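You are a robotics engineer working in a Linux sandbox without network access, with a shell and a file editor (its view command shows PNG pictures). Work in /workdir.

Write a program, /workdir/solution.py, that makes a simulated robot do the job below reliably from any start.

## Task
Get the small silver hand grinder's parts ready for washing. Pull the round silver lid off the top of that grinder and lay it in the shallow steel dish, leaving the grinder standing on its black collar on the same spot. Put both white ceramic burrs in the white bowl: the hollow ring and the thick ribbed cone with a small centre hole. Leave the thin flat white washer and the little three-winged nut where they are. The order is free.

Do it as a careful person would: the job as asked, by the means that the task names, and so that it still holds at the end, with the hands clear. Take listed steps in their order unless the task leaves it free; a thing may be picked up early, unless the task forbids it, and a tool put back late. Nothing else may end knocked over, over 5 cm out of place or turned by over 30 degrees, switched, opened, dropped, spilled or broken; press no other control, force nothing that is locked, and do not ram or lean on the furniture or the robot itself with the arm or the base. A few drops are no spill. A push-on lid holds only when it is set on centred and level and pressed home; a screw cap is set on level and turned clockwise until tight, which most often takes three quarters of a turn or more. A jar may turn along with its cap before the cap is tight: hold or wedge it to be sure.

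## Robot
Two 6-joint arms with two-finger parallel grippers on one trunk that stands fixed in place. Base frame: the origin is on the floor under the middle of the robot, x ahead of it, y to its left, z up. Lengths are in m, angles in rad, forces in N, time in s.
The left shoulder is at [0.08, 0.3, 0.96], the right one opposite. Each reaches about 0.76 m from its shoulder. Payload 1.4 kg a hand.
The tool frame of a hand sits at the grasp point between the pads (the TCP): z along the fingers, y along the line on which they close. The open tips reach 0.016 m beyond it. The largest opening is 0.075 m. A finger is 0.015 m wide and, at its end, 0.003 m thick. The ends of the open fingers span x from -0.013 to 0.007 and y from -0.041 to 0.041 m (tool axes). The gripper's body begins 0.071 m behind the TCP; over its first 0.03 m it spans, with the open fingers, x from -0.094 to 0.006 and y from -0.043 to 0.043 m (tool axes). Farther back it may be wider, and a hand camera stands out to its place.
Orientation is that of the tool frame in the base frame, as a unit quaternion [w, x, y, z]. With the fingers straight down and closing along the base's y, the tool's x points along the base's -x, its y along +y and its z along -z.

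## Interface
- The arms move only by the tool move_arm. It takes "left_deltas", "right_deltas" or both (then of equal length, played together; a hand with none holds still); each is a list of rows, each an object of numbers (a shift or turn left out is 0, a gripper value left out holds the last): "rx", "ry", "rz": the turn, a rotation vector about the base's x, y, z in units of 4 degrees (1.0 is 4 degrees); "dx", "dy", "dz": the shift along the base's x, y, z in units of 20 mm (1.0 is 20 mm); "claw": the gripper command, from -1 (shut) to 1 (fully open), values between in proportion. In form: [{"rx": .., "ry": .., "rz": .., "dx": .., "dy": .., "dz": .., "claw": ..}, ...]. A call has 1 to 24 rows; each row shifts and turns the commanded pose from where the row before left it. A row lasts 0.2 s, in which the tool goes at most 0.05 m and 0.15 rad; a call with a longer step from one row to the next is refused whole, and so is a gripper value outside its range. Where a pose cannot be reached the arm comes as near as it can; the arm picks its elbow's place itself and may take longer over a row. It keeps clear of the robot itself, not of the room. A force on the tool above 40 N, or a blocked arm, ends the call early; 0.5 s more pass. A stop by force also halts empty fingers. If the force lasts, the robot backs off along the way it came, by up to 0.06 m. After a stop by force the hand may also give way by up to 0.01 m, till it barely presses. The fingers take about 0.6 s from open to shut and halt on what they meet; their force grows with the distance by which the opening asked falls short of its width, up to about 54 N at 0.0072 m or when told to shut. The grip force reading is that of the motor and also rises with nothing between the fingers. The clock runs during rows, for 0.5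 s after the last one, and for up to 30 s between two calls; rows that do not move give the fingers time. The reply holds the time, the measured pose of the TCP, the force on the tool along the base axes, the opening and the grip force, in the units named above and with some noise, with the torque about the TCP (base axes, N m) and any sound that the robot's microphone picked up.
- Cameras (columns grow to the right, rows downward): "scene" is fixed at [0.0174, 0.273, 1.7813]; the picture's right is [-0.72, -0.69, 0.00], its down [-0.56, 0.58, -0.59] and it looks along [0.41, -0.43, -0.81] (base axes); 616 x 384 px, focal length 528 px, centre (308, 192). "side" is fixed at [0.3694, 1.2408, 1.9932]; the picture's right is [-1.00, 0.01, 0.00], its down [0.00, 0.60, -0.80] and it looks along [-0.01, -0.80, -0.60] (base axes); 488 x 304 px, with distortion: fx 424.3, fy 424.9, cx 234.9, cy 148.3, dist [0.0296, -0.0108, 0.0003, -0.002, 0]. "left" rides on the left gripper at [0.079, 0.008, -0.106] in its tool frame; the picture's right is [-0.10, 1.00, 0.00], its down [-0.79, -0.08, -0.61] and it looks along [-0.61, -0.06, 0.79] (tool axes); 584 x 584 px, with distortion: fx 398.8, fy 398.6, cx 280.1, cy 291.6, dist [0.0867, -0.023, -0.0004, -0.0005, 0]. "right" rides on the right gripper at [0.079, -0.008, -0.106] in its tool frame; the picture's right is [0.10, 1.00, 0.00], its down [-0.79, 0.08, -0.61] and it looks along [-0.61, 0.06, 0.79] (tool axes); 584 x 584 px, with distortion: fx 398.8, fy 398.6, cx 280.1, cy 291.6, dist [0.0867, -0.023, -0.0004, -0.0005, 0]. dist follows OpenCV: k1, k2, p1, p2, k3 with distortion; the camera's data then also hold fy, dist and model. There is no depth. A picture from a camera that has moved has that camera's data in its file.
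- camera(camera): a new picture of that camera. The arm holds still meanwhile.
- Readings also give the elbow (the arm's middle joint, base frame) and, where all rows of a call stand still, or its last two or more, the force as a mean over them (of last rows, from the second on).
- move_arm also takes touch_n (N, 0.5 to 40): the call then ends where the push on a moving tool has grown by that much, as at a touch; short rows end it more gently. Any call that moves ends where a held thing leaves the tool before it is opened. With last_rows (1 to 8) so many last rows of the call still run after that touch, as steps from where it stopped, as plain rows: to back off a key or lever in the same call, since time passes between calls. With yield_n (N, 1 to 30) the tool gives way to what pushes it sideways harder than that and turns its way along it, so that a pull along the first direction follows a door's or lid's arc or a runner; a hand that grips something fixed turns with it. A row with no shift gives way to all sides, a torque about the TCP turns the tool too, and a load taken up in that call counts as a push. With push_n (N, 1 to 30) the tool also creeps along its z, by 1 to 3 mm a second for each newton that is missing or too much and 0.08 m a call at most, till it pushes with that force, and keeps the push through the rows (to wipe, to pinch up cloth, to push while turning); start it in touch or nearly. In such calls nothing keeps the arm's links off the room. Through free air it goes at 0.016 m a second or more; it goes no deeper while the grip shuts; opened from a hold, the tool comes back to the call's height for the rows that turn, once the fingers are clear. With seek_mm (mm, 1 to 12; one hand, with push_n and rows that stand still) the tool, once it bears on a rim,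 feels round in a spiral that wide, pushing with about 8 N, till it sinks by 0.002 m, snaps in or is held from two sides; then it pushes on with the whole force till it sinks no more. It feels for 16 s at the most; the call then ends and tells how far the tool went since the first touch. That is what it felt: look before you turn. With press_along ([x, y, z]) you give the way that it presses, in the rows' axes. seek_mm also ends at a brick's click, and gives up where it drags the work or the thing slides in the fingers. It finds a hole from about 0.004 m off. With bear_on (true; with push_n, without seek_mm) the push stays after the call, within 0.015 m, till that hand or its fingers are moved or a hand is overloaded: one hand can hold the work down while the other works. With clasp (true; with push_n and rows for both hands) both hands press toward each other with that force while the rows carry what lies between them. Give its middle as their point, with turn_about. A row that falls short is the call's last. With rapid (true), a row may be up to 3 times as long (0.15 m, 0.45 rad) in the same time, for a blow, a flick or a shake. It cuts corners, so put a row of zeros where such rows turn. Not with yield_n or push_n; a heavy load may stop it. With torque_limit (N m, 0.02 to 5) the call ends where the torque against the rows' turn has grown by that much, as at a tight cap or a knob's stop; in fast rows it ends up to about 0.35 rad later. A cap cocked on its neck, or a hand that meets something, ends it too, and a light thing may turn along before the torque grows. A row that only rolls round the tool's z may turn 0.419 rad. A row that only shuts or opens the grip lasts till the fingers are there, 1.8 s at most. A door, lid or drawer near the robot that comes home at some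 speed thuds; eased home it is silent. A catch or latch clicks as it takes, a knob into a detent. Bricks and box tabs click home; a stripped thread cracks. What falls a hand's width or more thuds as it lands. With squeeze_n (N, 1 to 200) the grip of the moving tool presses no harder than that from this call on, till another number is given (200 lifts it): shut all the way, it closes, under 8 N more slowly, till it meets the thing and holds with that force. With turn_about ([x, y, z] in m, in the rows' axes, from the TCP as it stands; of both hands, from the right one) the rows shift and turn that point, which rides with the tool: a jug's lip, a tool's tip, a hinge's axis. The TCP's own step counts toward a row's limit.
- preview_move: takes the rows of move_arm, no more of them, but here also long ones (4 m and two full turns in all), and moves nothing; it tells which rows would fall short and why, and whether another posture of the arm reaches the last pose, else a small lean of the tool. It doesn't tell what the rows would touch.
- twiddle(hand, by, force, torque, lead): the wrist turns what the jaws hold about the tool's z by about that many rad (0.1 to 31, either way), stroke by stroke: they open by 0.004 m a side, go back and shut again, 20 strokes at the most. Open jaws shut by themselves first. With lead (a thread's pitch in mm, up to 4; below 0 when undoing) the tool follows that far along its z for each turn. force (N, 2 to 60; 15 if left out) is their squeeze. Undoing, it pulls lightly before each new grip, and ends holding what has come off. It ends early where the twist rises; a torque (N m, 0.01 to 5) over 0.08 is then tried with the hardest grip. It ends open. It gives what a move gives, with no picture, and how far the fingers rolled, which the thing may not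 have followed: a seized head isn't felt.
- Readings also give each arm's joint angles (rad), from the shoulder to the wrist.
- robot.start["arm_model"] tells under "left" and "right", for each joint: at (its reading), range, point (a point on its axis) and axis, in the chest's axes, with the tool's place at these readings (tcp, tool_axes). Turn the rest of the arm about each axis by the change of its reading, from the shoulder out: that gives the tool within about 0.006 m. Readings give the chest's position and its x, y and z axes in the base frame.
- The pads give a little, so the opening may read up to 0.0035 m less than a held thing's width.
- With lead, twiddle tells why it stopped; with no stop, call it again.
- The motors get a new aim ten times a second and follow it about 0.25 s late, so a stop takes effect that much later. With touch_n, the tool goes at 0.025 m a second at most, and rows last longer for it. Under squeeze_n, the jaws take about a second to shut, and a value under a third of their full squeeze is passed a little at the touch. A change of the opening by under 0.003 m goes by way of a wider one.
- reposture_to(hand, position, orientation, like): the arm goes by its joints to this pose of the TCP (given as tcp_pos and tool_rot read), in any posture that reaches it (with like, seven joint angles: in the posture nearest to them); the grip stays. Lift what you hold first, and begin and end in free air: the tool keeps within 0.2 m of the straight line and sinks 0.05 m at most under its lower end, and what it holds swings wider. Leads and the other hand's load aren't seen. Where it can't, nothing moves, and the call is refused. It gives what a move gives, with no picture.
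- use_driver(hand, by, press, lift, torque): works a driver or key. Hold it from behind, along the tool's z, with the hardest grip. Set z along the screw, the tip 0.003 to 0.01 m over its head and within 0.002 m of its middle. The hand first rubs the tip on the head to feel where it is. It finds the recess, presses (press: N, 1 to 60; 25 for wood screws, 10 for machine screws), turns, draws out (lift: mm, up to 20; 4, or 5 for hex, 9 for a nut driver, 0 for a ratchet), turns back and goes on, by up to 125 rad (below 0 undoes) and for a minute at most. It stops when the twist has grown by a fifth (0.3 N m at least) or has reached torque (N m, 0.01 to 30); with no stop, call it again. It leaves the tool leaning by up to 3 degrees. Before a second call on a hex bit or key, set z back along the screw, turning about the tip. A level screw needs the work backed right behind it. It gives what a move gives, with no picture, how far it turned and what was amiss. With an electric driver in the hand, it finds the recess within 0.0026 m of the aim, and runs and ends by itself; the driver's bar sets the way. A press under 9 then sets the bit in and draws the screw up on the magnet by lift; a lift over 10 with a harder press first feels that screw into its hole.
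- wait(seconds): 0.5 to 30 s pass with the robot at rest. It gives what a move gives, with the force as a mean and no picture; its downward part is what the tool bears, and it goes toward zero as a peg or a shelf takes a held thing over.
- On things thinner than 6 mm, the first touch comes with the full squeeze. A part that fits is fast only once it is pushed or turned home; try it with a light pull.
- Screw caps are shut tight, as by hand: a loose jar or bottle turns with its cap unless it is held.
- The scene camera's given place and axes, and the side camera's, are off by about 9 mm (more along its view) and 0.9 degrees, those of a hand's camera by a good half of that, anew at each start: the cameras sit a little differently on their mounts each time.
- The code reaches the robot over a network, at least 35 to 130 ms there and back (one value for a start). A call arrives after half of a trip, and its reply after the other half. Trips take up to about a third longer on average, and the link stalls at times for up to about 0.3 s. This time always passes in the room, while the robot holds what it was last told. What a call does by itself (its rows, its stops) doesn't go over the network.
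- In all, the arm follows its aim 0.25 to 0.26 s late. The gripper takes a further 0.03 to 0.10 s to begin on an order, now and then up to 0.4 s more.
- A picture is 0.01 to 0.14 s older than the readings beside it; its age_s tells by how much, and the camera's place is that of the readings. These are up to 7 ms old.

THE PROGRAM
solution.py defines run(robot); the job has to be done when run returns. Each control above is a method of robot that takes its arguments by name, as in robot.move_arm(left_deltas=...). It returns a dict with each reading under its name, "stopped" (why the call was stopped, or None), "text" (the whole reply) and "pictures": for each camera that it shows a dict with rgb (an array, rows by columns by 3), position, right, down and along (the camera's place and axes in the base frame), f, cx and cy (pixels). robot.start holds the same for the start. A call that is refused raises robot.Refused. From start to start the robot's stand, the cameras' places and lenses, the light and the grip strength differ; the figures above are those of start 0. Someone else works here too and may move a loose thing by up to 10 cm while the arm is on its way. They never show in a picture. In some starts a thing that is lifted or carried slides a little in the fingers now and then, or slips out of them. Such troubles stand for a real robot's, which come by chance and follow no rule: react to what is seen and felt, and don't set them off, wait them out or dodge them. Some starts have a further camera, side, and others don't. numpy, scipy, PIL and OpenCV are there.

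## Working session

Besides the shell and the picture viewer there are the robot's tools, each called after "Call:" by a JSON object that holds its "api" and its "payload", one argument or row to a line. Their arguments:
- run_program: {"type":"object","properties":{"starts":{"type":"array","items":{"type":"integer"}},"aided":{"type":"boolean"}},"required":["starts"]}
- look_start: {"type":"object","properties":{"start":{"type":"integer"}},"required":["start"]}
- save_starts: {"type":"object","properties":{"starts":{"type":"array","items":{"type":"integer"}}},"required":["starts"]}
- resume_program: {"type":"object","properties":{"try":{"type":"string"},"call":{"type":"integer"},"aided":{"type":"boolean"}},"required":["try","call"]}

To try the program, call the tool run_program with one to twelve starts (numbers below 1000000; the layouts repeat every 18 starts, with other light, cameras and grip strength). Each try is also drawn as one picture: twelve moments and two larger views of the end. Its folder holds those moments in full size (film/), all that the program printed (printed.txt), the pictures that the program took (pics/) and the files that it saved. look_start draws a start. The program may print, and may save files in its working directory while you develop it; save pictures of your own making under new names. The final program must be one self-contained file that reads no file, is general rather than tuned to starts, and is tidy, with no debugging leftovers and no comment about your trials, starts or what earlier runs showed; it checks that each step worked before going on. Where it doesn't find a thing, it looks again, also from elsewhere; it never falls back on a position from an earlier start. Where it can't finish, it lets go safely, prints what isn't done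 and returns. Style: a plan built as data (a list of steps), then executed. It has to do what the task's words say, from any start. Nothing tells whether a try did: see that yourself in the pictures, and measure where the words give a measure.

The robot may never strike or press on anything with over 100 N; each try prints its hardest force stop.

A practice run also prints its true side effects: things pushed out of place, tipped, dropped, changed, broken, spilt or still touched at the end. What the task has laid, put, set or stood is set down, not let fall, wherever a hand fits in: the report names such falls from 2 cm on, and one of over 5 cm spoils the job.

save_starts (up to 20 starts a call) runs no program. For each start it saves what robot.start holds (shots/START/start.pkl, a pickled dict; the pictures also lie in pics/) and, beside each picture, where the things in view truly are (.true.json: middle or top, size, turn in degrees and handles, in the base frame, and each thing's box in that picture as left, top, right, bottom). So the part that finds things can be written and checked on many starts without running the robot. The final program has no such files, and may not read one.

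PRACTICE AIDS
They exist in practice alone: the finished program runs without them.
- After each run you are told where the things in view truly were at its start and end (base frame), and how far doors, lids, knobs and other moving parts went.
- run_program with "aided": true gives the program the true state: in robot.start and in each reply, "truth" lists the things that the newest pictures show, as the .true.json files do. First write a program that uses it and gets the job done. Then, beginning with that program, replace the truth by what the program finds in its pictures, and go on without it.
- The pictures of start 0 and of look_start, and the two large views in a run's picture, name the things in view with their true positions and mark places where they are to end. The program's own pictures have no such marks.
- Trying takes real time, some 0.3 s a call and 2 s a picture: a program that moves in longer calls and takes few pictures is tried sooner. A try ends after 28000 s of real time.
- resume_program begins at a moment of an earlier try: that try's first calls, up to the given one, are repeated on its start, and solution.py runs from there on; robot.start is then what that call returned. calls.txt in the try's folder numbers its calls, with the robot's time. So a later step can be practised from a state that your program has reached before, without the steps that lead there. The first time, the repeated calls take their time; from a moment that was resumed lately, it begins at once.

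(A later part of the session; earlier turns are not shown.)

```bash
cd /workdir/dev; sed -n 421,731p p4_job.py
```

```text
                if not back:
                    return
                seen = self.look(arm, name)
                if np.linalg.norm(self.world[name] - spot) > 0.012 or (opening and name not in seen):
                    break
            self.withdraw(arm, HOVER - back)
            goal = None
        raise Trouble(f'the {arm.name} hand does not come to rest at the {name}')

    def withdraw(self, arm, distance=HOVER):
        """Backs out along the fingers."""
        straight = backed(arm.pose, distance - HOVER + CLEAR)
        arm.move(straight, self.within_reach(arm, backed(straight, HOVER - CLEAR)), stride=0.01)

    def grasp(self, arm, name, grip, pose):
        """Shuts the fingers on a thing that has the given pose in the tool frame."""
        opening = arm.opening
        arm.claw(0, squeeze_n=grip.squeeze)
        print('  grasp', name, arm.opening)  #DEV
        if not (0.01 if name in self.world.fallen else grip.width - 0.005) < arm.opening < grip.width + 0.002:
            arm.claw(opening)
            self.withdraw(arm)
            raise Trouble(f'the {name} is not between the fingers')
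        self.loads[arm] = name, shifted(pose, [0, -pose[1, 3], 0])

    def release(self, arm, opening):
        name = self.loads[arm][0]
        self.world.put(name, self.held_pose(arm)[:3, 3], (0.004, 0.004, 0.002))
        del self.loads[arm]
        arm.claw(opening)

    def stow(self, arm):
        """Takes an empty hand out of the way, unless it is so already."""
        if arm not in self.loads and np.linalg.norm(difference(arm.pose, self.rest(arm))[:3]) > 0.04:
            if self.room(arm, arm.pose[None], arm.opening)[0] < 0.02 or arm.pose[2, 3] < TABLE + 0.05:
                self.withdraw(arm)
            self.travel(arm, self.rest(arm))
            arm.claw(WIDEST)
            self.look(arm)

    def carry(self, way):
        """Takes the grinder along a way, upright and just clear of the table."""
        arm = self.left
        for part in np.split(way, np.arange(1, len(way), 5)):
            poses = self.holding(shifted(part, UP * SKIM))
            arm.move(*poses, stride=0.008)
            self.settle(arm, poses[-1], np.array([5, 5, 3]) * MM)
            self.look(arm)
            self.watch_grinder(self.picture)

    def pick(self, name, vessel):
        """Takes up a thing with the hand that gets at it best and also reaches its vessel."""
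        def merit(arm):
            spot = self.world[vessel] + UP * 0.02
            reach = arm.slack(pose_of(spot, leaning(np.full(5, heading(arm.outward(spot))), np.arange(10, 51, 10) * DEG))).max()
            return self.choose_grip(arm, name)[1] - (reach < 0)

        arm, grip = max(self.free_arms(self.world[name]), key=merit), GRIPS[name]
        self.stow(self.arms[arm is self.left])
        self.approach(arm, name, lambda: self.choose_grip(arm, name)[0], grip.width + 0.02, np.array([2, 3, 1.5]) * MM)
        arm.photo()  #DEV
        self.grasp(arm, name, grip, np.linalg.inv(arm.pose) @ pose_of(self.world[name], np.eye(3)))
        arm.move(shifted(arm.pose, UP * 0.012), stride=0.008)
        self.withdraw(arm, HOVER - 0.01)
        return arm

    def set_down(self, arm):
        """Puts a load that cannot go where it belongs on the nearest free spot of the table."""
        spots = self.held_pose(arm)[:3, 3] * [1, 1, 0] + np.stack(grid(*[np.arange(-0.2, 0.21, 0.04)] * 2, TABLE), 1)
        free = np.min([self.world.shapes[name].distance(spots - self.world[name]) for name in self.world.known - {self.loads[arm][0]}], 0)
        for spot in sorted(spots[(free > 0.05) & (self.inland(spots) > 0.04)], key=lambda spot: np.linalg.norm(spot - arm.pose[:3, 3])):
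            goal = self.choose_release(arm, spot)[0]
            if goal is not None:
                self.travel(arm, self.lookout(arm, goal))
                self.look(arm)
                arm.move(backed(goal, CLEAR), goal, stride=0.006)
                self.release(arm, arm.opening + 0.008)
                return self.withdraw(arm)

    def lay(self, arm, vessel):
        name, floor = self.loads[arm][0], UP * self.world.shapes[vessel].wall
        self.approach(arm, vessel, lambda: self.choose_release(arm, self.world[vessel] + floor)[0], None, np.array([3, 3, 4]) * MM)
        arm.photo()  #DEV
        self.release(arm, arm.opening + 0.008)
        self.inside[name] = vessel
        self.withdraw(arm)

    # Steps

    def survey(self):
        """Each hand finds its camera's mount from its own fingers, and looks over the table's near edge and then across it."""
        near, needed = {}, {'bowl', 'grinder', 'dish', 'ring', 'cone'}
        for arm in self.arms:
            steep, views, openings = leaning(0, 12 * DEG), [], []
            arm.move(pose_of(np.r_[arm.pose[:2, 3], 1.05], steep), pose_of(np.r_[self.rest(arm)[:2, 3], 1.06], steep))
            for opening in (0.038, WIDEST):
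                arm.claw(opening)
                near[arm] = arm.photo()
                views.append(View(near[arm]))
                openings.append(arm.opening)
            fit = arm.eye.calibrate(views, openings)
            print('  calibrated', fit)  #DEV
            arm.move(self.rest(arm))
        for pictures in ({arm: arm.photo() for arm in self.arms}, near):
            self.take_in(pictures, (needed | {'cup', 'washer'}) - self.world.known)
            self.wood += [self.world.wood(arm.eye, self.masked(arm, picture)) for arm, picture in pictures.items()]
        for name in needed - self.world.known:
            self.seek(name)

    def put_away(self, name, vessel):
        if name in self.lost:
            over = np.linalg.norm(self.world[name] - self.world[vessel]) < 0.09
            arm = self.free_arms(self.world[vessel])[0]
            landed = over and self.contains(arm, vessel, name)
            self.stow(arm)
            self.world.fallen.add(name)
            if landed or not self.seek(name) and over:
                self.inside[name] = vessel
                self.lost.discard(name)
                self.unsure |= set() if landed else {name}
                return
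        for each in (name, vessel):
            if each not in self.world.known and not self.seek(each):
                raise Trouble(f'the {each} is not to be seen')
        arm = self.holder(name) or self.pick(name, vessel)
        self.lay(arm, vessel)
        if not self.contains(arm, vessel, name):
            self.lose(name, self.world[self.inside.pop(name)])
            raise Trouble(f'the {name} is not to be seen in the {vessel}')

    def hold_grinder(self):
        arm, grip = self.left, GRIPS['grinder']
        self.stow(self.right)
        if 'grinder' not in self.world.known and not self.seek('grinder'):
            raise Trouble('the grinder is not to be seen')
        self.approach(arm, 'grinder', self.choose_hold, WIDEST, np.array([1.5, 1.5, 2.5]) * MM)
        fit = self.look(arm, 'grinder').get('grinder')
        if not fit or np.linalg.norm(self.world['grinder'] - self.way[0][:3, 3]) > 0.012:
            raise Trouble('the grinder is not between the fingers')
        self.standing = fit = Sighting(View(self.picture), HELD_GRINDER, fit.foot, fit.axis)
        view = self.masked(arm, self.picture)
        for part in both_fingers(FINGER, grip.width) + both_fingers(FINGER, 0.06):
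            view.hide(arm.eye.from_tool(part))
        view.hide(SHAPES['grinder'].solid(fit.foot, fit.axis), 10)
        self.backdrop = Backdrop(view, fit.foot, fit.axis)
        self.way = shifted(self.way, self.world['grinder'] - self.way[0][:3, 3])
        self.home = self.way[0]
        pose = self.in_hand(fit, np.linalg.inv(arm.pose) @ self.home)
        hand = self.home @ np.linalg.inv(pose)
        self.home_error, self.home_camera = difference(arm.read, hand), hand @ pose_of(*arm.eye.mount)
        self.first_hold = pose  #DEV
        self.grasp(arm, 'grinder', grip, pose)
        self.home_lead = arm.lead
        print('  home error', fmt(self.home_error - arm.error), 'lead', fmt(self.home_lead))  #DEV
        self.away = True

    def pull_lid(self):
        holder, arm, world = self.left, self.right, self.world

        def locate(fit):
            place, axes = arm.eye.pose(fit.view, arm.error)
            self.lid_spot = place + axes @ (fit.foot + LID_FOOT * fit.axis)
            return self.lid_spot - LID_FOOT * UP

        def parted():
            return (np.linalg.inv(self.held_pose(holder)) @ self.held_pose(arm))[2, 3]

        def choose():
            pose = gripping(PULL_GRIP, world['grinder'], *self.pull)
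            room = self.room(arm, pose[None], opening, ['grinder'])[0]
            print('   pull room', round(room * 1e3, 1))  #DEV
            return pose if room > 0 else None

        self.carry(self.way[self.progress():])
        if not self.lid_shows():
            return self.uncover()
        opening = PULL_GRIP.width + 0.014
        world.put('grinder', self.held_pose(holder)[:3, 3], (0.005, 0.005, 0.004))
        self.lost.discard('lid')
        self.approach(arm, 'grinder', choose, opening, np.array([1.5, 2, 1]) * MM, locate)
        arm.photo()  #DEV
        self.grasp(arm, 'lid', PULL_GRIP, np.linalg.inv(arm.pose) @ pose_of(self.lid_spot, np.eye(3)))
        seated, lead, level = parted(), arm.lead, {each: each.pose for each in self.arms}
        for _ in range(20):
            for each, rise in ((holder, 0), (arm, 0.006)):
                each.nudge(np.r_[UP * rise, 0.8 * difference(each.pose, level[each])[3:]])
            print('  pull', round((parted() - seated) * 1e3, 1), fmt(difference(level[holder], holder.pose)), fmt(difference(level[arm], arm.pose)), arm.force, holder.force, arm.opening, 'pop' in arm.reply['text'])  #DEV
            if parted() - seated > 0.016:
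                break
        else:
            arm.nudge(lead - arm.lead)
            del self.loads[arm]
            arm.claw(opening)
            raise Trouble('the lid does not come off')
        arm.move(shifted(level[arm], UP * max(arm.pose[2, 3] - level[arm][2, 3], holder.pose[2, 3] - level[holder][2, 3] + 0.025)), stride=0.008)
        self.withdraw(arm, HOVER - 0.01)
        holder.move(level[holder], stride=0.004)
        if self.lid_shows():
            raise Trouble('the lid is still on the grinder')
        self.uncover()

    def uncover(self):
        self.lid_on, self.world.shapes['grinder'] = False, OPEN_GRINDER
        if self.holder('lid'):
            self.world.known.add('lid')
        elif 'lid' not in self.lost:
            self.lose('lid', self.held_pose(self.left)[:3, 3])

    def progress(self):
        """How far the grinder is along its way."""
        return np.linalg.norm(difference(self.way, self.held_pose(self.left)) * np.repeat([1, 0.1], 3), axis=1).argmin()

    def return_grinder(self):
        self.stow(self.right)
        self.carry(self.way[self.progress()::-1])
        self.away = False

    def stand_grinder(self):
        """The grinder balances on the tip of its shaft: it is let go only when it is plumb, the table bears it,
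        and the arm's joints are as relaxed as before they took its weight, so that the hand does not spring away."""
        arm = self.left
        self.gauge_grinder()
        for tries in range(12):
            goal = self.holding(self.home)
            arm.move(goal, stride=0.003)
            for nudges in range(8):
                miss = difference(self.held_pose(arm), self.home)
                if np.linalg.norm(miss[3:5]) < 0.4 * DEG and miss[2] > -1.5 * MM:
                    break
                arm.nudge(0.7 * difference(arm.pose, goal))
            print('  level', nudges, fmt(-miss))  #DEV
            arm.nudge(self.home_lead - arm.lead)
            arm.wait(0.7)
            miss = self.gauge_grinder()
            if np.linalg.norm(miss[3:5]) < (0.6 + 0.08 * tries) * DEG and miss[2] < (0.8 + 0.15 * tries) * MM:
                break
        p0 = arm.pose  #DEV
        self.release(arm, WIDEST)
        arm.wait(1.5)
        print('  RELEASED', tries, fmt(miss), 'jump', fmt(difference(p0, arm.pose)))  #DEV
        self.withdraw(arm)
        self.unsure.add('grinder')
        if 'grinder' in self.look(arm, 'grinder') and np.linalg.norm(self.world['grinder'] - self.home[:3, 3]) < 0.02:
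            self.unsure.remove('grinder')

    def recover(self):
        """Lets what was stopped come to rest, and takes the empty hands out of the way."""
        self.left.wait(1.5)
        for arm in self.arms:
            self.stow(arm)

    def give_up(self):
        for arm, (name, _) in list(self.loads.items()):
            if name != 'grinder':
                self.set_down(arm)
                self.stow(arm)

    def finish(self):
        if self.holder('grinder'):
            arm = self.left
            self.unsure.add('grinder')
            arm.move(shifted(arm.pose, UP * (self.home[2, 3] - self.held_pose(arm)[2, 3])), stride=0.003)
            self.release(arm, WIDEST)
        for arm in self.arms:
            self.stow(arm)


def fmt(d): return np.round(d * np.repeat([1e3, 1 / DEG], 3), 1)  #DEV


Step = namedtuple('Step', 'words due action')
PLAN = [
    Step('find the things', lambda job: not job.wood, Job.survey),
    Step('put the ring burr in the bowl', lambda job: 'ring' not in job.inside, lambda job: job.put_away('ring', 'bowl')),
    Step('put the cone burr in the bowl', lambda job: 'cone' not in job.inside, lambda job: job.put_away('cone', 'bowl')),
    Step('hold the grinder', lambda job: job.lid_on and not job.holder('grinder'), Job.hold_grinder),
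    Step('pull the lid off', lambda job: job.lid_on and job.holder('grinder'), Job.pull_lid),
    Step('lay the lid in the dish', lambda job: job.holder('lid') or not (job.lid_on or job.loads or 'lid' in job.inside),
         lambda job: job.put_away('lid', 'dish')),
    Step('bring the grinder back', lambda job: job.holder('grinder') and job.away, Job.return_grinder),
    Step('stand the grinder on its spot', lambda job: job.holder('grinder') and not job.away, Job.stand_grinder),
]
ROUNDS, ATTEMPTS = 3, 2


def run(robot):
    def attempt(action):
        try:
            action(job)
            return True
        except (Trouble, robot.Refused) as trouble:
            print(f'Trouble: {trouble}.')
            return False

    job = Job(robot)
    job = LOG.job(job)  #DEV
    for step in PLAN * ROUNDS:
        if LOG.skips(step.words): continue  #DEV
        for _ in range(ATTEMPTS):
            if step.due(job): LOG.step(job, step.words)  #DEV
            if not step.due(job) or attempt(step.action):
                break
            any(attempt(Job.recover) for _ in range(3))
        else:
            attempt(Job.give_up)
    attempt(Job.finish)
    for step in PLAN:
        if step.due(job):
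            print(f'Not done: {step.words}.')
    for name in sorted(job.unsure):
        print(f'Not confirmed: that the {name} is where it belongs.')
```

```bash
cd /workdir/dev; cat p1_vision.py
```

```text
from collections import namedtuple
from itertools import combinations, product

import cv2
import numpy as np
from scipy.ndimage import map_coordinates
from scipy.sparse import coo_matrix
from scipy.sparse.csgraph import dijkstra
from scipy.spatial import ConvexHull, cKDTree
from scipy.spatial.transform import Rotation

MM = 1e-3
DEG = np.pi / 180
UP = np.array([0.0, 0.0, 1.0])
TABLE = 0.90            # nominal height; every picture measures the hand's own height above it
TABLE_MIDDLE, TABLE_REACH = np.array([0.56, 0.0]), np.array([0.28, 0.45])    # the part of the table that is searched
RANGE = 0.78            # beyond this distance from the robot nothing is searched for
STRAY = 0.12            # how far a thing may have been moved unseen


def unit(vectors):
    return vectors / (np.linalg.norm(vectors, axis=-1, keepdims=True) + 1e-12)


def cross(a, b):
    return np.stack([a[..., i] * b[..., j] - a[..., j] * b[..., i] for i, j in ((1, 2), (2, 0), (0, 1))], -1)


def turn(vectors):
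    return Rotation.from_rotvec(np.array(vectors, float)).as_matrix()


def angle(matrices):
    return Rotation.from_matrix(matrices).as_rotvec()


def robust_fit(residuals, x, mean, sigma, rounds):
    """Gauss-Newton with Cauchy weights and a Gaussian prior; residuals() takes a batch of parameter rows.
    Gives the fit and the information that the data hold about it."""
    for _ in range(rounds):
        batch = residuals(x + 1e-6 * np.eye(len(x) + 1, len(x), -1))
        r, slopes = batch[0], (batch[1:] - batch[0]) / 1e-6
        weighted = slopes / (1 + r * r)
        info = weighted @ slopes.T
        x = x - np.linalg.solve(info + np.diag(sigma ** -2.0), weighted @ r + (x - mean) / sigma ** 2)
    return x, info


class Shape:
    """A round thing. All is given as (radius, height) in mm: its side profile, the circles that show from above,
    those that show on its side, a spot that is pale and a spot that is clearly darker than that one."""

    def __init__(self, profile, tops, bands, pale, dark=None, rough=0.0, wall=0, flanks=None, white=False):
        self.profile, self.wall, self.white = np.array(profile) * MM, wall * MM, white
        section, line = np.ones((200, 200), np.uint8), np.rint([(0, 0), *profile]).astype(np.int32)
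        if wall:
            for inset in range(wall + 1):
                cv2.polylines(section, [np.minimum(line + [-inset, inset], line.max(0))], False, 0)
        else:
            cv2.fillPoly(section, [np.r_[line, line[-1:] * [0, 1]]], 0)
        self.field = cv2.distanceTransform(section, cv2.DIST_L2, 5) * MM
        self.radius, self.height = self.profile.max(0)
        self.spots = np.array([pale, dark] if dark else [pale]) * MM
        r, z = self.profile.T

        def slope(height):
            return (np.interp(height + MM, z, r) - np.interp(height - MM, z, r)) / (2 * MM)

        parts = []
        for radius, height in np.reshape(tops, (-1, 2)) * MM:
            on_wall = radius > np.interp(height, z, r) - 1.5 * MM
            ways = np.linspace(0, 2 * np.pi, 28 if radius > 0.008 else 8, endpoint=False)
            parts.append([(radius, height, 0, way, 0, 1, on_wall, 0) for way in ways])
        for radius, height in np.reshape(bands, (-1, 2)) * MM:
            parts.append([(radius, height, slope(height), way, 0, 0, 1, rough * MM) for way in np.linspace(-1.15, 1.15, 10)])
        heights = np.linspace(0.25, 0.85, int(np.clip(5 * self.height / self.radius, 4, 14))) * self.height
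        for side, flank in product((-1, 1), [np.linspace(*span, 8) * MM for span in flanks] if flanks is not None else [heights]):
            parts.append([(np.interp(h, z, r), h, slope(h), 0, side, 0, 1, rough * MM) for h in flank])
        self.samples = np.vstack(parts).astype(np.float32).T
        self.part = np.repeat(np.eye(len(parts), dtype=np.float32), [len(part) for part in parts], 0)

    def distance(self, points):
        """From the thing, for points counted from its foot."""
        rows, columns = (np.clip(v / MM + 0.5, 0, 199).astype(np.intp) for v in (points[..., 2], np.hypot(points[..., 0], points[..., 1])))
        return self.field[rows, columns]

    @staticmethod
    def frame(foot, axis):
        """The camera's height over the foot, its distance from the axis, and the level ways to and across it."""
        rise = -(foot * axis).sum(-1, keepdims=True)
        level = -foot - rise * axis
        away = np.linalg.norm(level, axis=-1, keepdims=True) + 1e-6
        return rise, away, level / away, cross(axis, level / away)

    def outline(self, foot, axis):
        """Edge points, their tangents and whether they show, for things at foot (camera axes)."""
        r, z, slope, way, side, on_top, on_wall, _ = self.samples
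        rise, away, ahead, across = self.frame(foot, axis)
        ahead, across, axis = ahead[..., None, :], across[..., None, :], axis[..., None, :]
        limit = (r + slope * (rise - z)) / away
        cos = np.where(side != 0, np.clip(limit, -1, 1), np.cos(way))
        sin = np.where(side != 0, side * np.sqrt(1 - cos * cos), np.sin(way))
        radial = cos[..., None] * ahead + sin[..., None] * across
        points = foot[..., None, :] + r[:, None] * radial + z[:, None] * axis
        tangents = np.where(side[:, None] != 0, axis + slope[:, None] * radial,
                            cos[..., None] * across - sin[..., None] * ahead)
        from_above = (on_top > 0) & (rise - z > np.where(on_wall > 0, 0, 0.2) * away)
        shows = np.where(side != 0, np.abs(limit) < 0.95, from_above | ((on_wall > 0) & (cos > limit + 0.05)))
        return points, tangents, shows

    def solid(self, foot, axis):
        """Points all over the thing's side."""
        ahead, across = self.frame(foot, axis)[2:]
        ways = np.linspace(0, 2 * np.pi, 24, endpoint=False)[:, None]
        return np.vstack([foot + r * (np.cos(ways) * ahead + np.sin(ways) * across) + z * axis for r, z in self.profile])

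    def merit(self, hits, shows, in_sight):
        """Geometric mean over the outline's parts, so that every part has to be there."""
        count = shows @ self.part
        hidden = 0.25 * (shows & ~in_sight)
        found = (hits * (shows & in_sight) + 0.35 * hidden) @ self.part / (((shows & in_sight) + hidden) @ self.part + 1e-6)
        weight = np.sqrt(count)
        return np.exp((weight * np.log(found + 0.2)).sum(-1) / (weight.sum(-1) + 1e-6)) - 0.2


SHAPES = {
    'bowl': Shape([(22, 0), (30, 7), (36, 14.6), (39.5, 21.6), (43.3, 35.7), (46, 49.7), (48.1, 58.3)],
                  [(48.1, 58.1)], [], (0, 57), wall=3, white=True),
    'grinder': Shape([(17, 0), (23.3, 20), (23.3, 106.3)], [(23.2, 106), (5.4, 105.8)],
                     [(23.3, 23), (23.3, 98.7)], (14, 106.3), (21, 15), 0.3),
    'dish': Shape([(37, 0), (50, 22.4)], [(50, 22.3)], [(38.5, 3)], (0, 20), rough=0.7, wall=1, flanks=[]),
    'cup': Shape([(23.3, 0), (23.3, 52)], [(22.6, 52)], [(23.2, 0.4)], (0, 52), rough=0.2, flanks=[]),
    'ring': Shape([(19, 0), (19, 14.5)], [(19, 14.4), (14.6, 14.6)], [(18.9, -0.3)], (16.8, 14.5), (0, 14.5), white=True),
    'cone': Shape([(8, 0), (10.5, 7.5), (14, 14.5), (14, 16)], [(14.1, 15.5), (3, 14.9)], [], (8, 15.5), (10, 7), 1.0, white=True),
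    'washer': Shape([(11.5, 0), (11.5, 3)], [(11.5, 2.7), (3.1, 2.8)], [(11.3, 0)], (8, 3), white=True),
    'lid': Shape([(20, 0), (20, 5.6), (23.5, 5.7), (23.5, 13.4)], [(23.2, 13), (5.4, 12.8)], [(23.5, 5.7)], (14, 13.4)),
}
FACES = {'ring': Shape([(19, 0), (19, 14.5)], [(19, 14.4), (14.6, 14.6)], [], (16.8, 14.5), flanks=[]),
         'cone': Shape([(14, 0), (14, 16)], [(14.1, 15.5), (3, 14.9)], [], (8, 15.5), (0, 14), flanks=[]),
         'lid': Shape([(23.5, 0), (23.5, 13.4)], [(23.2, 13), (5.4, 12.8)], [], (14, 13.4), (0, 12), flanks=[])}
HELD_GRINDER = Shape([(20, 0), (21.7, 6), (21.7, 22.4), (23.3, 22.5), (23.3, 98.3)], [],
                     [(21.7, 7), (23.3, 23), (23.3, 85.6), (23.3, 87.9), (23.3, 98.3)], (23, 35), (21, 15), flanks=[(10, 20), (26, 42)])
LID_EDGE = Shape([(23.5, 0), (23.5, 106.3)], [], [(23.5, 106.3)], (0, 0), flanks=[])
OPEN_GRINDER = Shape([(17, 0), (23.3, 20), (23.3, 98.5)], [(22.5, 98.5)], [(23.3, 23), (23.3, 86.8)], (23, 70), (12, 98.5), 0.5)


class View:
    """One picture: its lens, its edges and the part that the fingers hide."""

    def __init__(self, picture):
        self.rgb = picture['rgb']
        self.focal = np.array([picture['f'], picture.get('fy', picture['f'])], np.float32)
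        self.centre = np.array([picture['cx'], picture['cy']], np.float32) - 0.5
        self.dist = [float(k) for k in picture.get('dist', (0, 0, 0, 0, 0))]
        self.place = np.array(picture['position'], float)
        self.axes = Rotation.from_matrix(np.c_[picture['right'], picture['down'], picture['along']]).as_matrix()
        image = cv2.GaussianBlur(self.rgb.astype(np.float32), (0, 0), 0.8)
        self.light = image.mean(2)
        warmth = image[..., 0] - image[..., 2]
        self.wood = warmth > 0.3 * self.light + 3
        self.dim = 0.5 * np.median(self.light[self.wood]) if self.wood.any() else 0
        self.pale = ((warmth < 0.5 * self.light + 5) & (self.light > 30)).astype(np.uint8)
        level = (cv2.GaussianBlur(self.light, (0, 0), 5) + 25)[..., None]
        gx, gy = (cv2.Sobel(np.dstack([self.light, warmth]), -1, *d, scale=1 / 8) / level for d in ((1, 0), (0, 1)))
        self.tensor = np.stack([(gx * gx).sum(2), (gx * gy).sum(2), (gy * gy).sum(2)])
        self.free = np.pad(np.ones(np.subtract(self.light.shape, 6), np.uint8), 3)
        self.spreads = {}

    def pixels(self, points):
        k1, k2, p1, p2 = self.dist[:4]
        depth = np.maximum(points[..., 2], 0.005)
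        x, y = points[..., 0] / depth, points[..., 1] / depth
        r2 = np.minimum(x * x + y * y, 2)
        gain = 1 + k1 * r2 + k2 * r2 * r2 + 2 * (p1 * y + p2 * x)
        return np.stack([x * gain + p2 * r2, y * gain + p1 * r2], -1) * self.focal + self.centre

    def index(self, uv):
        rows, columns = self.free.shape
        return (np.clip(uv[..., 1] + 0.5, 0, rows - 1).astype(np.intp),
                np.clip(uv[..., 0] + 0.5, 0, columns - 1).astype(np.intp))

    def hide(self, points, margin=3):
        hull = cv2.convexHull(np.clip(self.pixels(points), -9999, 9999).astype(np.int32))
        cv2.fillConvexPoly(self.free, hull, 0)
        cv2.polylines(self.free, [hull], True, 0, 2 * margin)

    @staticmethod
    def contrast(tensor, nx, ny):
        """How much stronger the picture changes along a normal than across it."""
        along = tensor[0] * nx * nx + 2 * tensor[1] * nx * ny + tensor[2] * ny * ny
        return np.sqrt(np.maximum(along, 0)) - np.sqrt(np.maximum(tensor[0] + tensor[2] - along, 0))

    def rough_edges(self, points, tangents, slack):
        """Edge strength, 0 to 1, within slack pixels of each model edge, and whether that place is in sight."""
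        if 0 not in self.spreads:
            self.spreads[0] = [(np.clip(self.contrast(self.tensor, float(np.cos(a)), float(np.sin(a))) / 0.04, 0, 1)
                                * 255).astype(np.uint8) for a in np.arange(8) * np.pi / 8]
        if -slack not in self.spreads:
            disc = cv2.getStructuringElement(cv2.MORPH_ELLIPSE, (2 * slack + 1,) * 2)
            self.spreads[-slack] = np.stack([cv2.blur(cv2.dilate(m, disc), (slack | 1,) * 2) for m in self.spreads[0]])
        normals = cross(points, tangents)
        way = np.rint(np.arctan2(normals[..., 1], normals[..., 0]) * (8 / np.pi)).astype(np.intp) % 8
        at = self.index(self.pixels(points))
        return self.spreads[-slack][(way, *at)] / np.float32(255), self.free[at] > 0

    def snap(self, points, tangents, reach):
        """The nearest clear edge along each model edge's normal: its pixel, the normal and its clearness."""
        uv, normals = self.pixels(points), unit(cross(points, tangents)[:, :2])
        steps = np.arange(-np.max(reach), np.max(reach) + 0.01, 0.5)
        line = uv[:, None] + steps[:, None] * normals[:, None]
        tensor = [map_coordinates(t, (line[..., 1], line[..., 0]), order=1) for t in self.tensor]
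        edge = self.contrast(tensor, normals[:, :1], normals[:, 1:])
        peak = (edge[:, 1:-1] >= edge[:, :-2]) & (edge[:, 1:-1] > edge[:, 2:])
        merit = peak * np.minimum(edge[:, 1:-1], 0.12) * np.exp(-(steps[1:-1] / np.reshape(reach, (-1, 1))) ** 2)
        best, each = merit.argmax(1) + 1, np.arange(len(uv))
        before, top, after = (edge[each, best + k] for k in (-1, 0, 1))
        found = merit.max(1) > 0.004
        offset = found * (steps[best] + 0.25 * (before - after) / np.minimum(before - 2 * top + after, -1e-9))
        return uv + offset[:, None] * normals, normals, found * np.clip(top / 0.03, 0, 1)


class Sighting:
    """A shape fitted to a view: where its foot is and how its axis points, in the camera's axes."""

    def __init__(self, view, shape, foot, up):
        self.view, self.shape, self.up = view, shape, up
        self.tilts = np.linalg.svd(up[None])[2][1:]
        x = np.r_[foot + up * shape.height / 2, 0, 0]
        mean, sigma = x.copy(), np.array([0.03, 0.03, 0.03, 4 * DEG, 4 * DEG])
        scale = view.focal[0] / np.linalg.norm(x[:3])
        self.size, rough = scale * shape.radius, scale * shape.samples[-1]

        def misses(x):
            return ((view.pixels(shape.outline(*self.pose(x))[0]) - uv) * normals).sum(-1)

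        for reach in 2 + self.size * np.array([0.16, 0.08, 0.03, 0.01]):
            points, tangents, self.shows = shape.outline(*self.pose(x))
            self.at = view.index(view.pixels(points))
            uv, normals, clear = view.snap(points, tangents, reach + rough)
            weight = self.in_sight() * clear / (0.3 * reach + rough)
            x, info = robust_fit(lambda x: misses(x) * weight, x, mean, sigma, 2)
        self.x, (self.foot, self.axis) = x, self.pose(x)
        distance = np.linalg.norm(x[:3])
        sight = np.r_[x[:3], 0, 0] * (0.008 + 0.4 / self.size)
        self.cov = (3 * np.linalg.inv(info + np.diag((4 * sigma) ** -2.0)) + np.outer(sight, sight)
                    + np.diag(np.array([0.003 * distance] * 3 + [DEG] * 2) ** 2))
        self.hits = clear * np.exp(-(misses(x) / (0.8 + 0.012 * self.size + 1.5 * rough)) ** 2)
        spots = self.foot + shape.spots @ [shape.frame(self.foot, self.axis)[2], self.axis]
        self.spots = view.index(view.pixels(spots))

    def match(self, model):
        """Refines the fit by laying the shading across each edge on that of a like sighting.
        What one fit gets wrong, the other then gets wrong alike."""
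        def shading(fit, half):
            points, tangents, _ = fit.shape.outline(fit.foot, fit.axis)
            uv, normals = fit.view.pixels(points), unit(cross(points, tangents)[:, :2])
            line = uv[:, None] + np.arange(-half, half + 0.01, 0.25)[:, None] * normals[:, None]
            return uv, normals, np.diff(map_coordinates(np.log(fit.view.light + 10), (line[..., 1], line[..., 0]), order=2))

        wanted = shading(model, 6)[2]
        for reach in (8, 2):
            uv, normals, seen = shading(self, 6 + reach)
            likeness = (unit(np.lib.stride_tricks.sliding_window_view(seen, wanted.shape[1], 1)) * unit(wanted)[:, None]).sum(-1)
            uv += (likeness.argmax(1)[:, None] * 0.25 - reach) * normals
            weight = np.clip(5 * likeness.max(1) - 3.5, 0, 1) * np.clip(np.abs(wanted).max(1) / 0.02, 0, 1) / (0.2 * reach)
            self.x = robust_fit(lambda x: ((self.view.pixels(self.shape.outline(*self.pose(x))[0]) - uv) * normals).sum(-1) * weight,
                                self.x, self.x, np.repeat([0.005, 4 * DEG], [3, 2]), 4)[0]
            self.foot, self.axis = self.pose(self.x)
        self.agree = (np.mean(weight > 1), )  #DEV
        return self

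    def pose(self, x):
        axis = unit(self.up + x[..., 3:] @ self.tilts)
        return x[..., :3] - axis * self.shape.height / 2, axis

    def miss(self, foot, axis):
        return np.r_[foot + axis * self.shape.height / 2, self.tilts @ axis / (self.up @ axis)] - self.x

    def in_sight(self):
        return self.shows & (self.view.free[self.at] > 0)

    def score(self):
        """0 to 1: how well the edges and the shading that are still in sight bear the fit out."""
        view, in_sight = self.view, self.in_sight()
        free, light = view.free[self.spots], view.light[self.spots]
        unshaded = len(light) > 1 and free.all() and light[1] > 0.8 * light[0]
        dull = self.shape.white and free[0] and light[0] < view.dim
        share = min(in_sight.sum() / (0.55 * self.shows.sum() + 1), 1)
        return share * self.shape.merit(self.hits, self.shows, in_sight) * (0.6 if unshaded or dull else 1)


def search(view, shape, up, allowed, count):
    """The best fits of a shape among the places (feet, camera axes) that allowed() accepts."""
    size = max(shape.radius, shape.height / 3.5)
    maybe = np.pad(view.pale | (1 - view.free), 60, constant_values=1)
    feet, scores = [], []
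    for distance in np.geomspace(0.08, 1.0, 34):
        stride = max(int(view.focal[0] * size / distance / 5 + 0.5), 2)
        spots = np.argwhere(cv2.dilate(maybe, np.ones((stride,) * 2))[::stride, ::stride])[:, ::-1] * stride - 60
        spots = distance * unit(np.c_[(spots - view.centre) / view.focal, np.ones(len(spots))])
        tried = spots - shape.spots[0, 0] * shape.frame(spots, up)[2] - shape.spots[0, 1] * up
        tried = tried[allowed(tried)].astype(np.float32)
        for part in np.array_split(tried, len(tried) // 1000 + 1) if len(tried) else ():
            points, tangents, shows = shape.outline(part, up.astype(np.float32))
            edge, free = view.rough_edges(points, tangents, int(2 ** np.clip(np.rint(np.log2(0.6 * stride)), 0, 4)))
            feet.append(part)
            scores.append(shape.merit(edge, shows, free))
    if not feet:
        return []
    feet, scores = np.vstack(feet).astype(float), np.concatenate(scores)
    ways, distances = unit(feet), np.linalg.norm(feet, axis=1)
    fits = []
    while len(fits) < count and scores.max() > 0.36:
        best = scores.argmax()
        fits.append(Sighting(view, shape, feet[best], up))
        scores[(np.linalg.norm(ways - ways[best], axis=1) * distances < 0.3 * size)
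               & (np.abs(np.log(distances / distances[best])) < 0.12)] = 0
    return sorted(fits, key=lambda fit: -fit.score())


class Backdrop:
    """The table and the room in a view, by which the camera's true move since then can be told."""

    def __init__(self, view, foot, up):
        self.view = view
        usable = cv2.erode(view.free, np.ones((21, 21)))
        rows, columns = 3 * np.argwhere(usable[::3, ::3]).T
        rays = np.c_[(np.c_[columns, rows] - view.centre) / view.focal, np.ones(len(rows))]
        nearness = rays @ up / (foot @ up)
        self.points = (rays / np.maximum(nearness, 0.5)[:, None])[view.wood[rows, columns] | (nearness < 0)]

    def locate(self, view, guess):
        """The camera's shift and turn, in the axes that it had."""
        def read(image, uv):
            return map_coordinates(image, (uv[..., 1], uv[..., 0]), order=1)

        def misses(x):
            return (read(now, view.pixels((points - x[..., None, :3]) @ turn(x[..., 3:]))) - wanted) / 0.015

        x, uv = guess, self.view.pixels(self.points)
        for blur in (7, 4, 2, 1.2):
            then, now = (cv2.GaussianBlur(image, (0, 0), blur) - cv2.GaussianBlur(image, (0, 0), 3 * blur)
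                         for image in (np.log(self.view.light + 10), np.log(view.light + 10)))
            grain = read(np.hypot(*np.gradient(then)), uv)
            points, wanted = self.points[grain > np.median(grain)], read(then, uv[grain > np.median(grain)])
            x = robust_fit(misses, x, guess, np.repeat([0.0005, 0.1 * DEG], 3), 5)[0]
        return x if np.all(np.abs(x - guess) < np.repeat([0.008, 2 * DEG], 3)) else guess
```

```bash
cd /workdir/dev; cat p2_world.py; cat logger.py; cat build.py; cat sum.sh; cat rep.sh
```

```text
from p1_vision import *  #DEV


# One finger in the tool frame, with y counted outward from its pad: the corners of its hull and the edges that show.
FINGER = np.array([(7, 0, 16), (-7, 0, 12), (-45, 0, -32), (-60, 0, -64), (7, 0, -64),
                   (7, 3, 16), (7, 8, -14), (7, 22, -47), (7, 26, -64)]) * MM
FINGER_EDGES = (((5.2, 0.6, 15.4), (-7, -0.1, 10.8), 4), ((-7, -0.1, 10.8), (-41.4, 1.9, -27.2), 14),
                ((6.9, 2.5, 16), (7.2, 7.6, -14), 8), ((7.2, 7.6, -14), (7.3, 21.3, -46.7), 10))
WIDEST = 0.075
GRIPPER = np.array([(x, y, z) for x in (-94, 7) for y in (-45, 45) for z in (-66, -90)]) * MM


def both_fingers(points, opening):
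    return [(points + [0, opening / 2, 0]) * [1, side, 1] for side in (1, -1)]


class Eye:
    """A hand's camera and how it sits on that hand."""

    def __init__(self, name, picture, place, axes):
        self.name, view = name, View(picture)
        self.told = self.mount = axes.T @ (view.place - place), axes.T @ view.axes

    def reading(self, view):
        axes = view.axes @ self.told[1].T
        return view.place - axes @ self.told[0], axes

    def pose(self, view, error):
        """Where the camera truly is, given the error (a shift and a turn) of the hand's reading."""
        place, axes = self.reading(view)
        axes = turn(error[3:]) @ axes
        return place + error[:3] + axes @ self.mount[0], axes @ self.mount[1]

    def from_tool(self, points):
        return (points - self.mount[0]) @ self.mount[1]

    def calibrate(self, views, openings):
        """Finds the true mount from the outline of the fingers. Gives the share of that outline that fits."""
        ends = [(np.array(a) * MM, np.array(b) * MM, np.linspace(0.15, 0.85, n)) for a, b, n in FINGER_EDGES]
        samples = [np.vstack([a + np.outer(u + lead, b - a) for a, b, u in ends]) for lead in (0, 0.1)]
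        models = [[np.vstack(both_fingers(s, opening)) for s in samples] for opening in openings]

        def seen(points, x):
            return (points - self.told[0] - x[..., None, :3]) @ self.told[1] @ Rotation.from_rotvec(x[..., 3:]).as_matrix()

        def edges(x):
            return [(seen(a, x), seen(b, x) - seen(a, x)) for a, b in models]

        def misses(x):
            return np.concatenate([((view.pixels(seen(points, x)) - uv) * normals).sum(-1) for view, (points, _), (uv, normals, _)
                                   in zip(views, models, snapped)], -1)

        steps = np.arange(-15, 16, 1.5) * MM
        grid = np.stack(np.meshgrid(steps, steps, steps, 0, 0, 0), -1).reshape(-1, 6)
        x = grid[sum(view.rough_edges(*edge, 2)[0].mean(1) for view, edge in zip(views, edges(grid))).argmax()]
        for reach in (8, 6, 4, 3, 2, 2):
            snapped = [view.snap(*edge, reach) for view, edge in zip(views, edges(x))]
            clear = np.concatenate([snap[2] for snap in snapped])
            x = robust_fit(lambda x: misses(x) * clear / (0.2 * reach), x, 0, np.repeat([0.005, 0.008], 3), 2)[0]
        self.mount = self.told[0] + x[:3], self.told[1] @ turn(x[3:])
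        return np.mean((clear > 0.3) & (np.abs(misses(x)) < 1))


class World:
    """A Kalman filter over the errors of the cameras' readings and the places of the things (of their feet)."""

    def __init__(self, eyes):
        sizes = [(eye.name, 6) for eye in eyes] + [(name, 3) for name in SHAPES]
        ends = np.cumsum([size for _, size in sizes])
        self.slots = {name: np.arange(end - size, end) for (name, size), end in zip(sizes, ends)}
        self.x, self.cov = np.zeros(ends[-1]), np.zeros((ends[-1],) * 2)
        self.shapes, self.known, self.fallen = dict(SHAPES), set(), set()
        for eye in eyes:
            self.loosen(eye.name, np.diag(np.repeat([0.008, 3 * DEG], 3)))
        for name in SHAPES:
            self.forget(name)

    def __getitem__(self, name):
        return self.x[self.slots[name]]

    def loosen(self, name, ways):
        self.cov[np.ix_(*[self.slots[name]] * 2)] += ways.T @ ways

    def put(self, name, place, sigma):
        slot = self.slots[name]
        self.x[slot], self.cov[slot], self.cov[:, slot] = place, 0, 0
        self.loosen(name, np.diag(sigma))

    def forget(self, name):
        self.known.discard(name)
        self.put(name, (*TABLE_MIDDLE, TABLE), (0.3, 0.3, MM))

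    def wood(self, eye, view):
        """Spots that a picture shows to be on the table. Its front is wood too, so they are taken under its top."""
        x, y = np.meshgrid(*[np.arange(mid - far - 0.1, mid + far, 0.005) for mid, far in zip(TABLE_MIDDLE, TABLE_REACH)])
        place, axes = eye.pose(view, self[eye.name])
        at = view.index(view.pixels((np.stack([x, y, 0 * x + TABLE - 0.045], -1) - place) @ axes))
        patches = cv2.morphologyEx(view.wood[at] * view.free[at], cv2.MORPH_OPEN, np.ones((5, 5)))
        parts, stats = cv2.connectedComponentsWithStats(patches)[1:3]
        return np.stack([x, y], -1)[(parts > 0) & (stats[parts, cv2.CC_STAT_AREA] > 300)]

    def gate(self, eye, view, name, stray):
        """A test of whether feet (camera axes) are places that the thing may have, if it strayed that far."""
        slot = np.r_[self.slots[eye.name], self.slots[name]]
        place, axes = eye.pose(view, self[eye.name])
        pivot, cov = eye.reading(view)[0], self.cov[np.ix_(slot, slot)]

        def allowed(feet):
            feet = place + feet @ axes.T
            keep = ((np.abs(feet[:, 2] - self[name][2]) < 0.09) & (np.hypot(*feet.T[:2]) < RANGE)
                    & (np.abs(feet[:, :2] - TABLE_MIDDLE) < TABLE_REACH).all(1))
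            slopes = np.zeros((keep.sum(), 3, 9))
            slopes[..., :3], slopes[..., 6:] = np.eye(3), -np.eye(3)
            slopes[..., 3:6] = cross((feet[keep] - pivot)[:, None], np.eye(3)).transpose(0, 2, 1) * -1
            sigma = np.sqrt(((slopes @ cov) * slopes).sum(-1))
            slack = 2.5 * sigma + 0.045 * np.linalg.norm(feet[keep] - place, axis=1, keepdims=True) + [stray, stray, 0]
            keep[keep] = (np.abs(feet[keep] - self[name]) < slack).all(1)
            return keep
        return allowed

    def merge(self, eye, name, sighting, stray, doubt=1):
        """The state with a sighting taken in, and how surprising that is (chi squared)."""
        slot = np.r_[self.slots[eye.name], self.slots[name]]
        cov = self.cov.copy()
        cov[slot[6:8], slot[6:8]] += (stray / 2) ** 2

        def miss(z):
            place, axes = eye.pose(sighting.view, z[:6])
            return sighting.miss((z[6:] - place) @ axes, axes[2])

        x = self.x
        for _ in range(3):
            slopes = np.zeros((5, len(x)))
            slopes[:, slot] = np.array([miss(x[slot] + step) - miss(x[slot]) for step in 1e-6 * np.eye(9)]).T / 1e-6
            gap = slopes @ (x - self.x) - miss(x[slot])
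            weight = np.linalg.inv(slopes @ cov @ slopes.T + doubt * sighting.cov)
            gain = cov @ slopes.T @ weight
            x = self.x + gain @ gap
        cov = cov - gain @ slopes @ cov
        return x, (cov + cov.T) / 2, gap @ weight @ gap

    def candidates(self, eye, view, name, wanted):
        """Fits that may be a thing, each with how far it would have strayed. A known thing is looked for where it was;
        one that is wanted, or that should be in plain sight, also farther off."""
        place, axes = eye.pose(view, self[eye.name])
        shape, up, fits, in_sight = self.shapes[name], axes[2], [], 0
        if name in self.known:
            foot = (self[name] - place) @ axes
            in_sight = view.free[view.index(view.pixels(shape.solid(foot, up)))].mean()
            fits = [Sighting(view, shape, foot, up)] if in_sight > 0.2 else []
            fits += search(view, shape, up, self.gate(eye, view, name, 0), 3)
        options = list(product(fits, (0, STRAY)))
        if max([fit.score() for fit in fits], default=0) < (0.65 if wanted else 0.45 if in_sight > 0.5 else 0):
            options += [(fit, STRAY) for fit in search(view, shape, up, self.gate(eye, view, name, STRAY), 5)]
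        return options

    def study(self, views, wanted=(), skip=()):
        """Takes in the views of some eyes, the clearest sighting first. Gives a sighting for each thing that was seen."""
        options = [(eye, name, fit, stray) for eye, view in views.items() for name in self.shapes if name not in skip
                   for fit, stray in self.candidates(eye, view, name, name in wanted)]
        seen = {}
        while options:
            states, _, surprises = zip(*[self.merge(*option) for option in options])
            merits = [fit.score() - 0.012 * surprise - (0.12 + 0.5 * max(0.7 - fit.score(), 0) if stray else 0)
                      - 10 * max(np.hypot(*state[self.slots[name][:2]]) - RANGE, 0)
                      for (_, name, fit, stray), state, surprise in zip(options, states, surprises)]
            best = int(np.argmax(merits))
            if merits[best] < 0.3:
                break
            eye, name, fit, stray = options[best]
            fit.note = (fit.score(), surprises[best], stray)  #DEV
            doubt = max((0.7 / fit.score()) ** 2, 1) * max(surprises[best] / 3, 1)
            self.x, self.cov, _ = self.merge(eye, name, fit, STRAY if name == 'washer' else stray, doubt)
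            self.known.add(name)
            seen[name] = fit
            fit.view.hide(fit.shape.solid(fit.foot, fit.axis))
            options = [(*option[:3], 0) if option[1] == name else option for option in options if option[:2] != (eye, name)]
        return seen


import pickle, time, traceback, glob
np.set_printoptions(precision=4, suppress=True, linewidth=220)
TRUE_NAMES = {'ring burr': 'ring', 'cone burr': 'cone', 'cupping bowl': 'bowl', 'parts dish': 'dish', 'small coffee grinder': 'grinder',
              'catch cup': 'cup', 'click washer': 'washer', 'small grinder lid': 'lid'}


def _named():
    named = {k: v for k, v in globals().items() if isinstance(v, (type, Shape)) and not k.startswith('_')}
    named.update({'shape ' + k: v for k, v in SHAPES.items()})
    named['LOG'] = LOG
    return named


class _Saver(pickle.Pickler):
    def persistent_id(self, obj):
        return self.ids.get(id(obj))


class _Loader(pickle.Unpickler):
    def persistent_load(self, key):
        return _named()[key]


class Logged:
    def __init__(self, robot):
        self.robot, self.start, self.Refused, self.log = robot, robot.start, robot.Refused, [('start', {}, robot.start)]
        self.notes, self.t0, self.file = [], time.process_time(), open('trace.txt', 'w')

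    def __getattr__(self, name):
        def call(**kw):
            reply = (name == 'move_arm' and self.drop(kw)) or getattr(self.robot, name)(**kw)
            self.log.append((name, kw, reply))
            return reply
        return call

    def drop(self, kw):
        # drop.txt: lines of "thing, which long move with it, share of that move"
        for arm, (name, _) in getattr(self, 'the_job', self).__dict__.get('loads', {}).items():
            rows = kw.get(arm.name + '_deltas', [])
            for d in self.drops:
                if d[0] == name:
                    if sum(np.linalg.norm([r.get(k, 0) for k in ('dx', 'dy', 'dz')]) for r in rows) > 1.5:
                        d[1] = int(d[1]) - 1
                    if d[1] == 0:
                        self.drops.remove(d)
                        m = max(int(len(rows) * float(d[2])), 2)
                        rows = [dict(r) for r in rows[:m]]
                        rows[m - 2]['claw'] = float(2 * (arm.opening + 0.008) / WIDEST - 1)
                        reply = self.robot.move_arm(**{arm.name + '_deltas': rows + [{'dz': 0.0}] * 3 + [{'claw': -1.0}] + [{'dz': 0.0}] * 4})
                        self.say('DROPPED', name, 'at', reply[arm.name + '_tcp_pos'])
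                        return dict(reply, stopped='dropped')
                    break

    def truth(self):
        return {v: t for t in self.log[-1][2].get('truth', []) for k, v in TRUE_NAMES.items() if t['name'].endswith(k)}

    def true(self, name):
        t = self.truth().get(name)
        return t and (t['centre'], t['tilt'])

    def say(self, *a, **k):
        _print(f'{len(self.log) - 1:3d}', *a, file=self.file, flush=True)

    def skips(self, words):
        if self.skip_to == words:
            self.skip_to = None
        return self.skip_to

    def step(self, job, words):
        self.say('STEP', words, 'T%.0f' % max(r[2].get('time_s', 0) for r in self.log))
        with open(f'snap_{len(self.log) - 1}.pkl', 'wb') as file:
            saver = _Saver(file)
            saver.ids = {id(v): k for k, v in _named().items()}
            saver.dump((job, words))

    def job(self, job):
        self.skip_to, self.the_job = None, job
        self.drops = [l.split() for l in open('/workdir/dev/drop.txt').read().split('\n') if l.strip()]
        if self.start['time_s'] == 0:
            return job
        run, call = open('/workdir/dev/resume.txt').read().split()
        job, self.skip_to = _Loader(open(f'/workdir/runs/{run}/snap_{call}.pkl', 'rb')).load()
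        self.log = [('old', {}, {})] * int(call) + self.log
        self.the_job = job
        return job

    def looked(self, job, arm, view, seen):
        T, W = self.truth(), job.world
        def err(n):
            return ' (%.0f %.0f)' % tuple((W[n][:2] - T[n]['centre'][:2]) * 1e3) if n in T else ''
        self.say('look', arm.name[0], ' '.join('%.1f' % v for v in W[arm.name] * np.repeat([1e3, 1 / DEG], 3)), '|',
                 ' '.join(f"{n[:4]} {f.note[0]:.2f}/{f.note[1]:.0f}{'*' if f.note[2] else ''}{err(n)}" for n, f in seen.items()), 't%.0f' % (time.process_time() - self.t0))
        self.notes.append(dict(i=len(self.log) - 1, arm=arm.name, error=W[arm.name].copy(), mount=arm.eye.mount, told=arm.eye.told, opening=arm.opening,
                               loads={a.name: l for a, l in job.loads.items()}, inside=dict(job.inside), things={n: W[n].copy() for n in W.known},
                               fits={n: (f.foot, f.axis, f.cov, f.note) for n, f in seen.items()}))

    def moved(self, arm):
        self.say('   move', arm.name[0], ' '.join('%.1f' % v for v in arm.last), 'F', arm.force, 'w', arm.opening)


_run, _print = run, print


def run(robot):
    global LOG, print
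    robot = LOG = Logged(robot)
    print = LOG.say
    try:
        _run(robot)
    except Exception:
        print(traceback.format_exc())
        _print(traceback.format_exc()[-300:])
    finally:
        pickle.dump(robot.log, open('log.pkl', 'wb'))
        pickle.dump(robot.notes, open('notes.pkl', 'wb'))
import sys,re
final='--final' in sys.argv
parts=[a for a in sys.argv[1:] if not a.startswith('--')]
out=[]
for p in parts:
    for line in open('/workdir/dev/'+p+'.py').read().split('\n'):
        if re.match(r'from p\d_\w+ import',line): continue
        if final and line.rstrip().endswith('#DEV'): continue
        out.append(line)
s=re.sub(r'\n{4,}','\n\n\n','\n'.join(out)).rstrip()+'\n'
open('/workdir/solution.py','w').write(s)
compile(s,'solution.py','exec')
print(len(s.split('\n')),'lines')
#!/bin/bash
# compact story of runs
cd /workdir/runs
for r in $1*; do echo; echo "== $r"; grep "STEP\|Trouble\|RELEASED\|DROPPED\|contains\|BLOCKED\|Not \|Error\|REACH${2:+\\|$2}" $r/trace.txt | sed 's/  */ /g; s/STEP //; s/the //g; s/ T[0-9]*$//; s/put \(.*\) burr in bowl/\U\1/; s/stopped in row//; s/; commanded.*//; s/REACH.*(row/REACH(/; s/(1 is at shoulder)//' | cut -c1-${3:-100} | tr '\n' '|'; done; echo
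#!/bin/bash
# usage: rep.sh PREFIX [pattern]
cd /workdir/runs
for r in $1*; do echo "== $r"; grep "${2:-RELEASED\|REACH\|Trouble\|Error\|NoWay\|TROUBLE}" $r/trace.txt | cut -c1-${3:-170}; done
```

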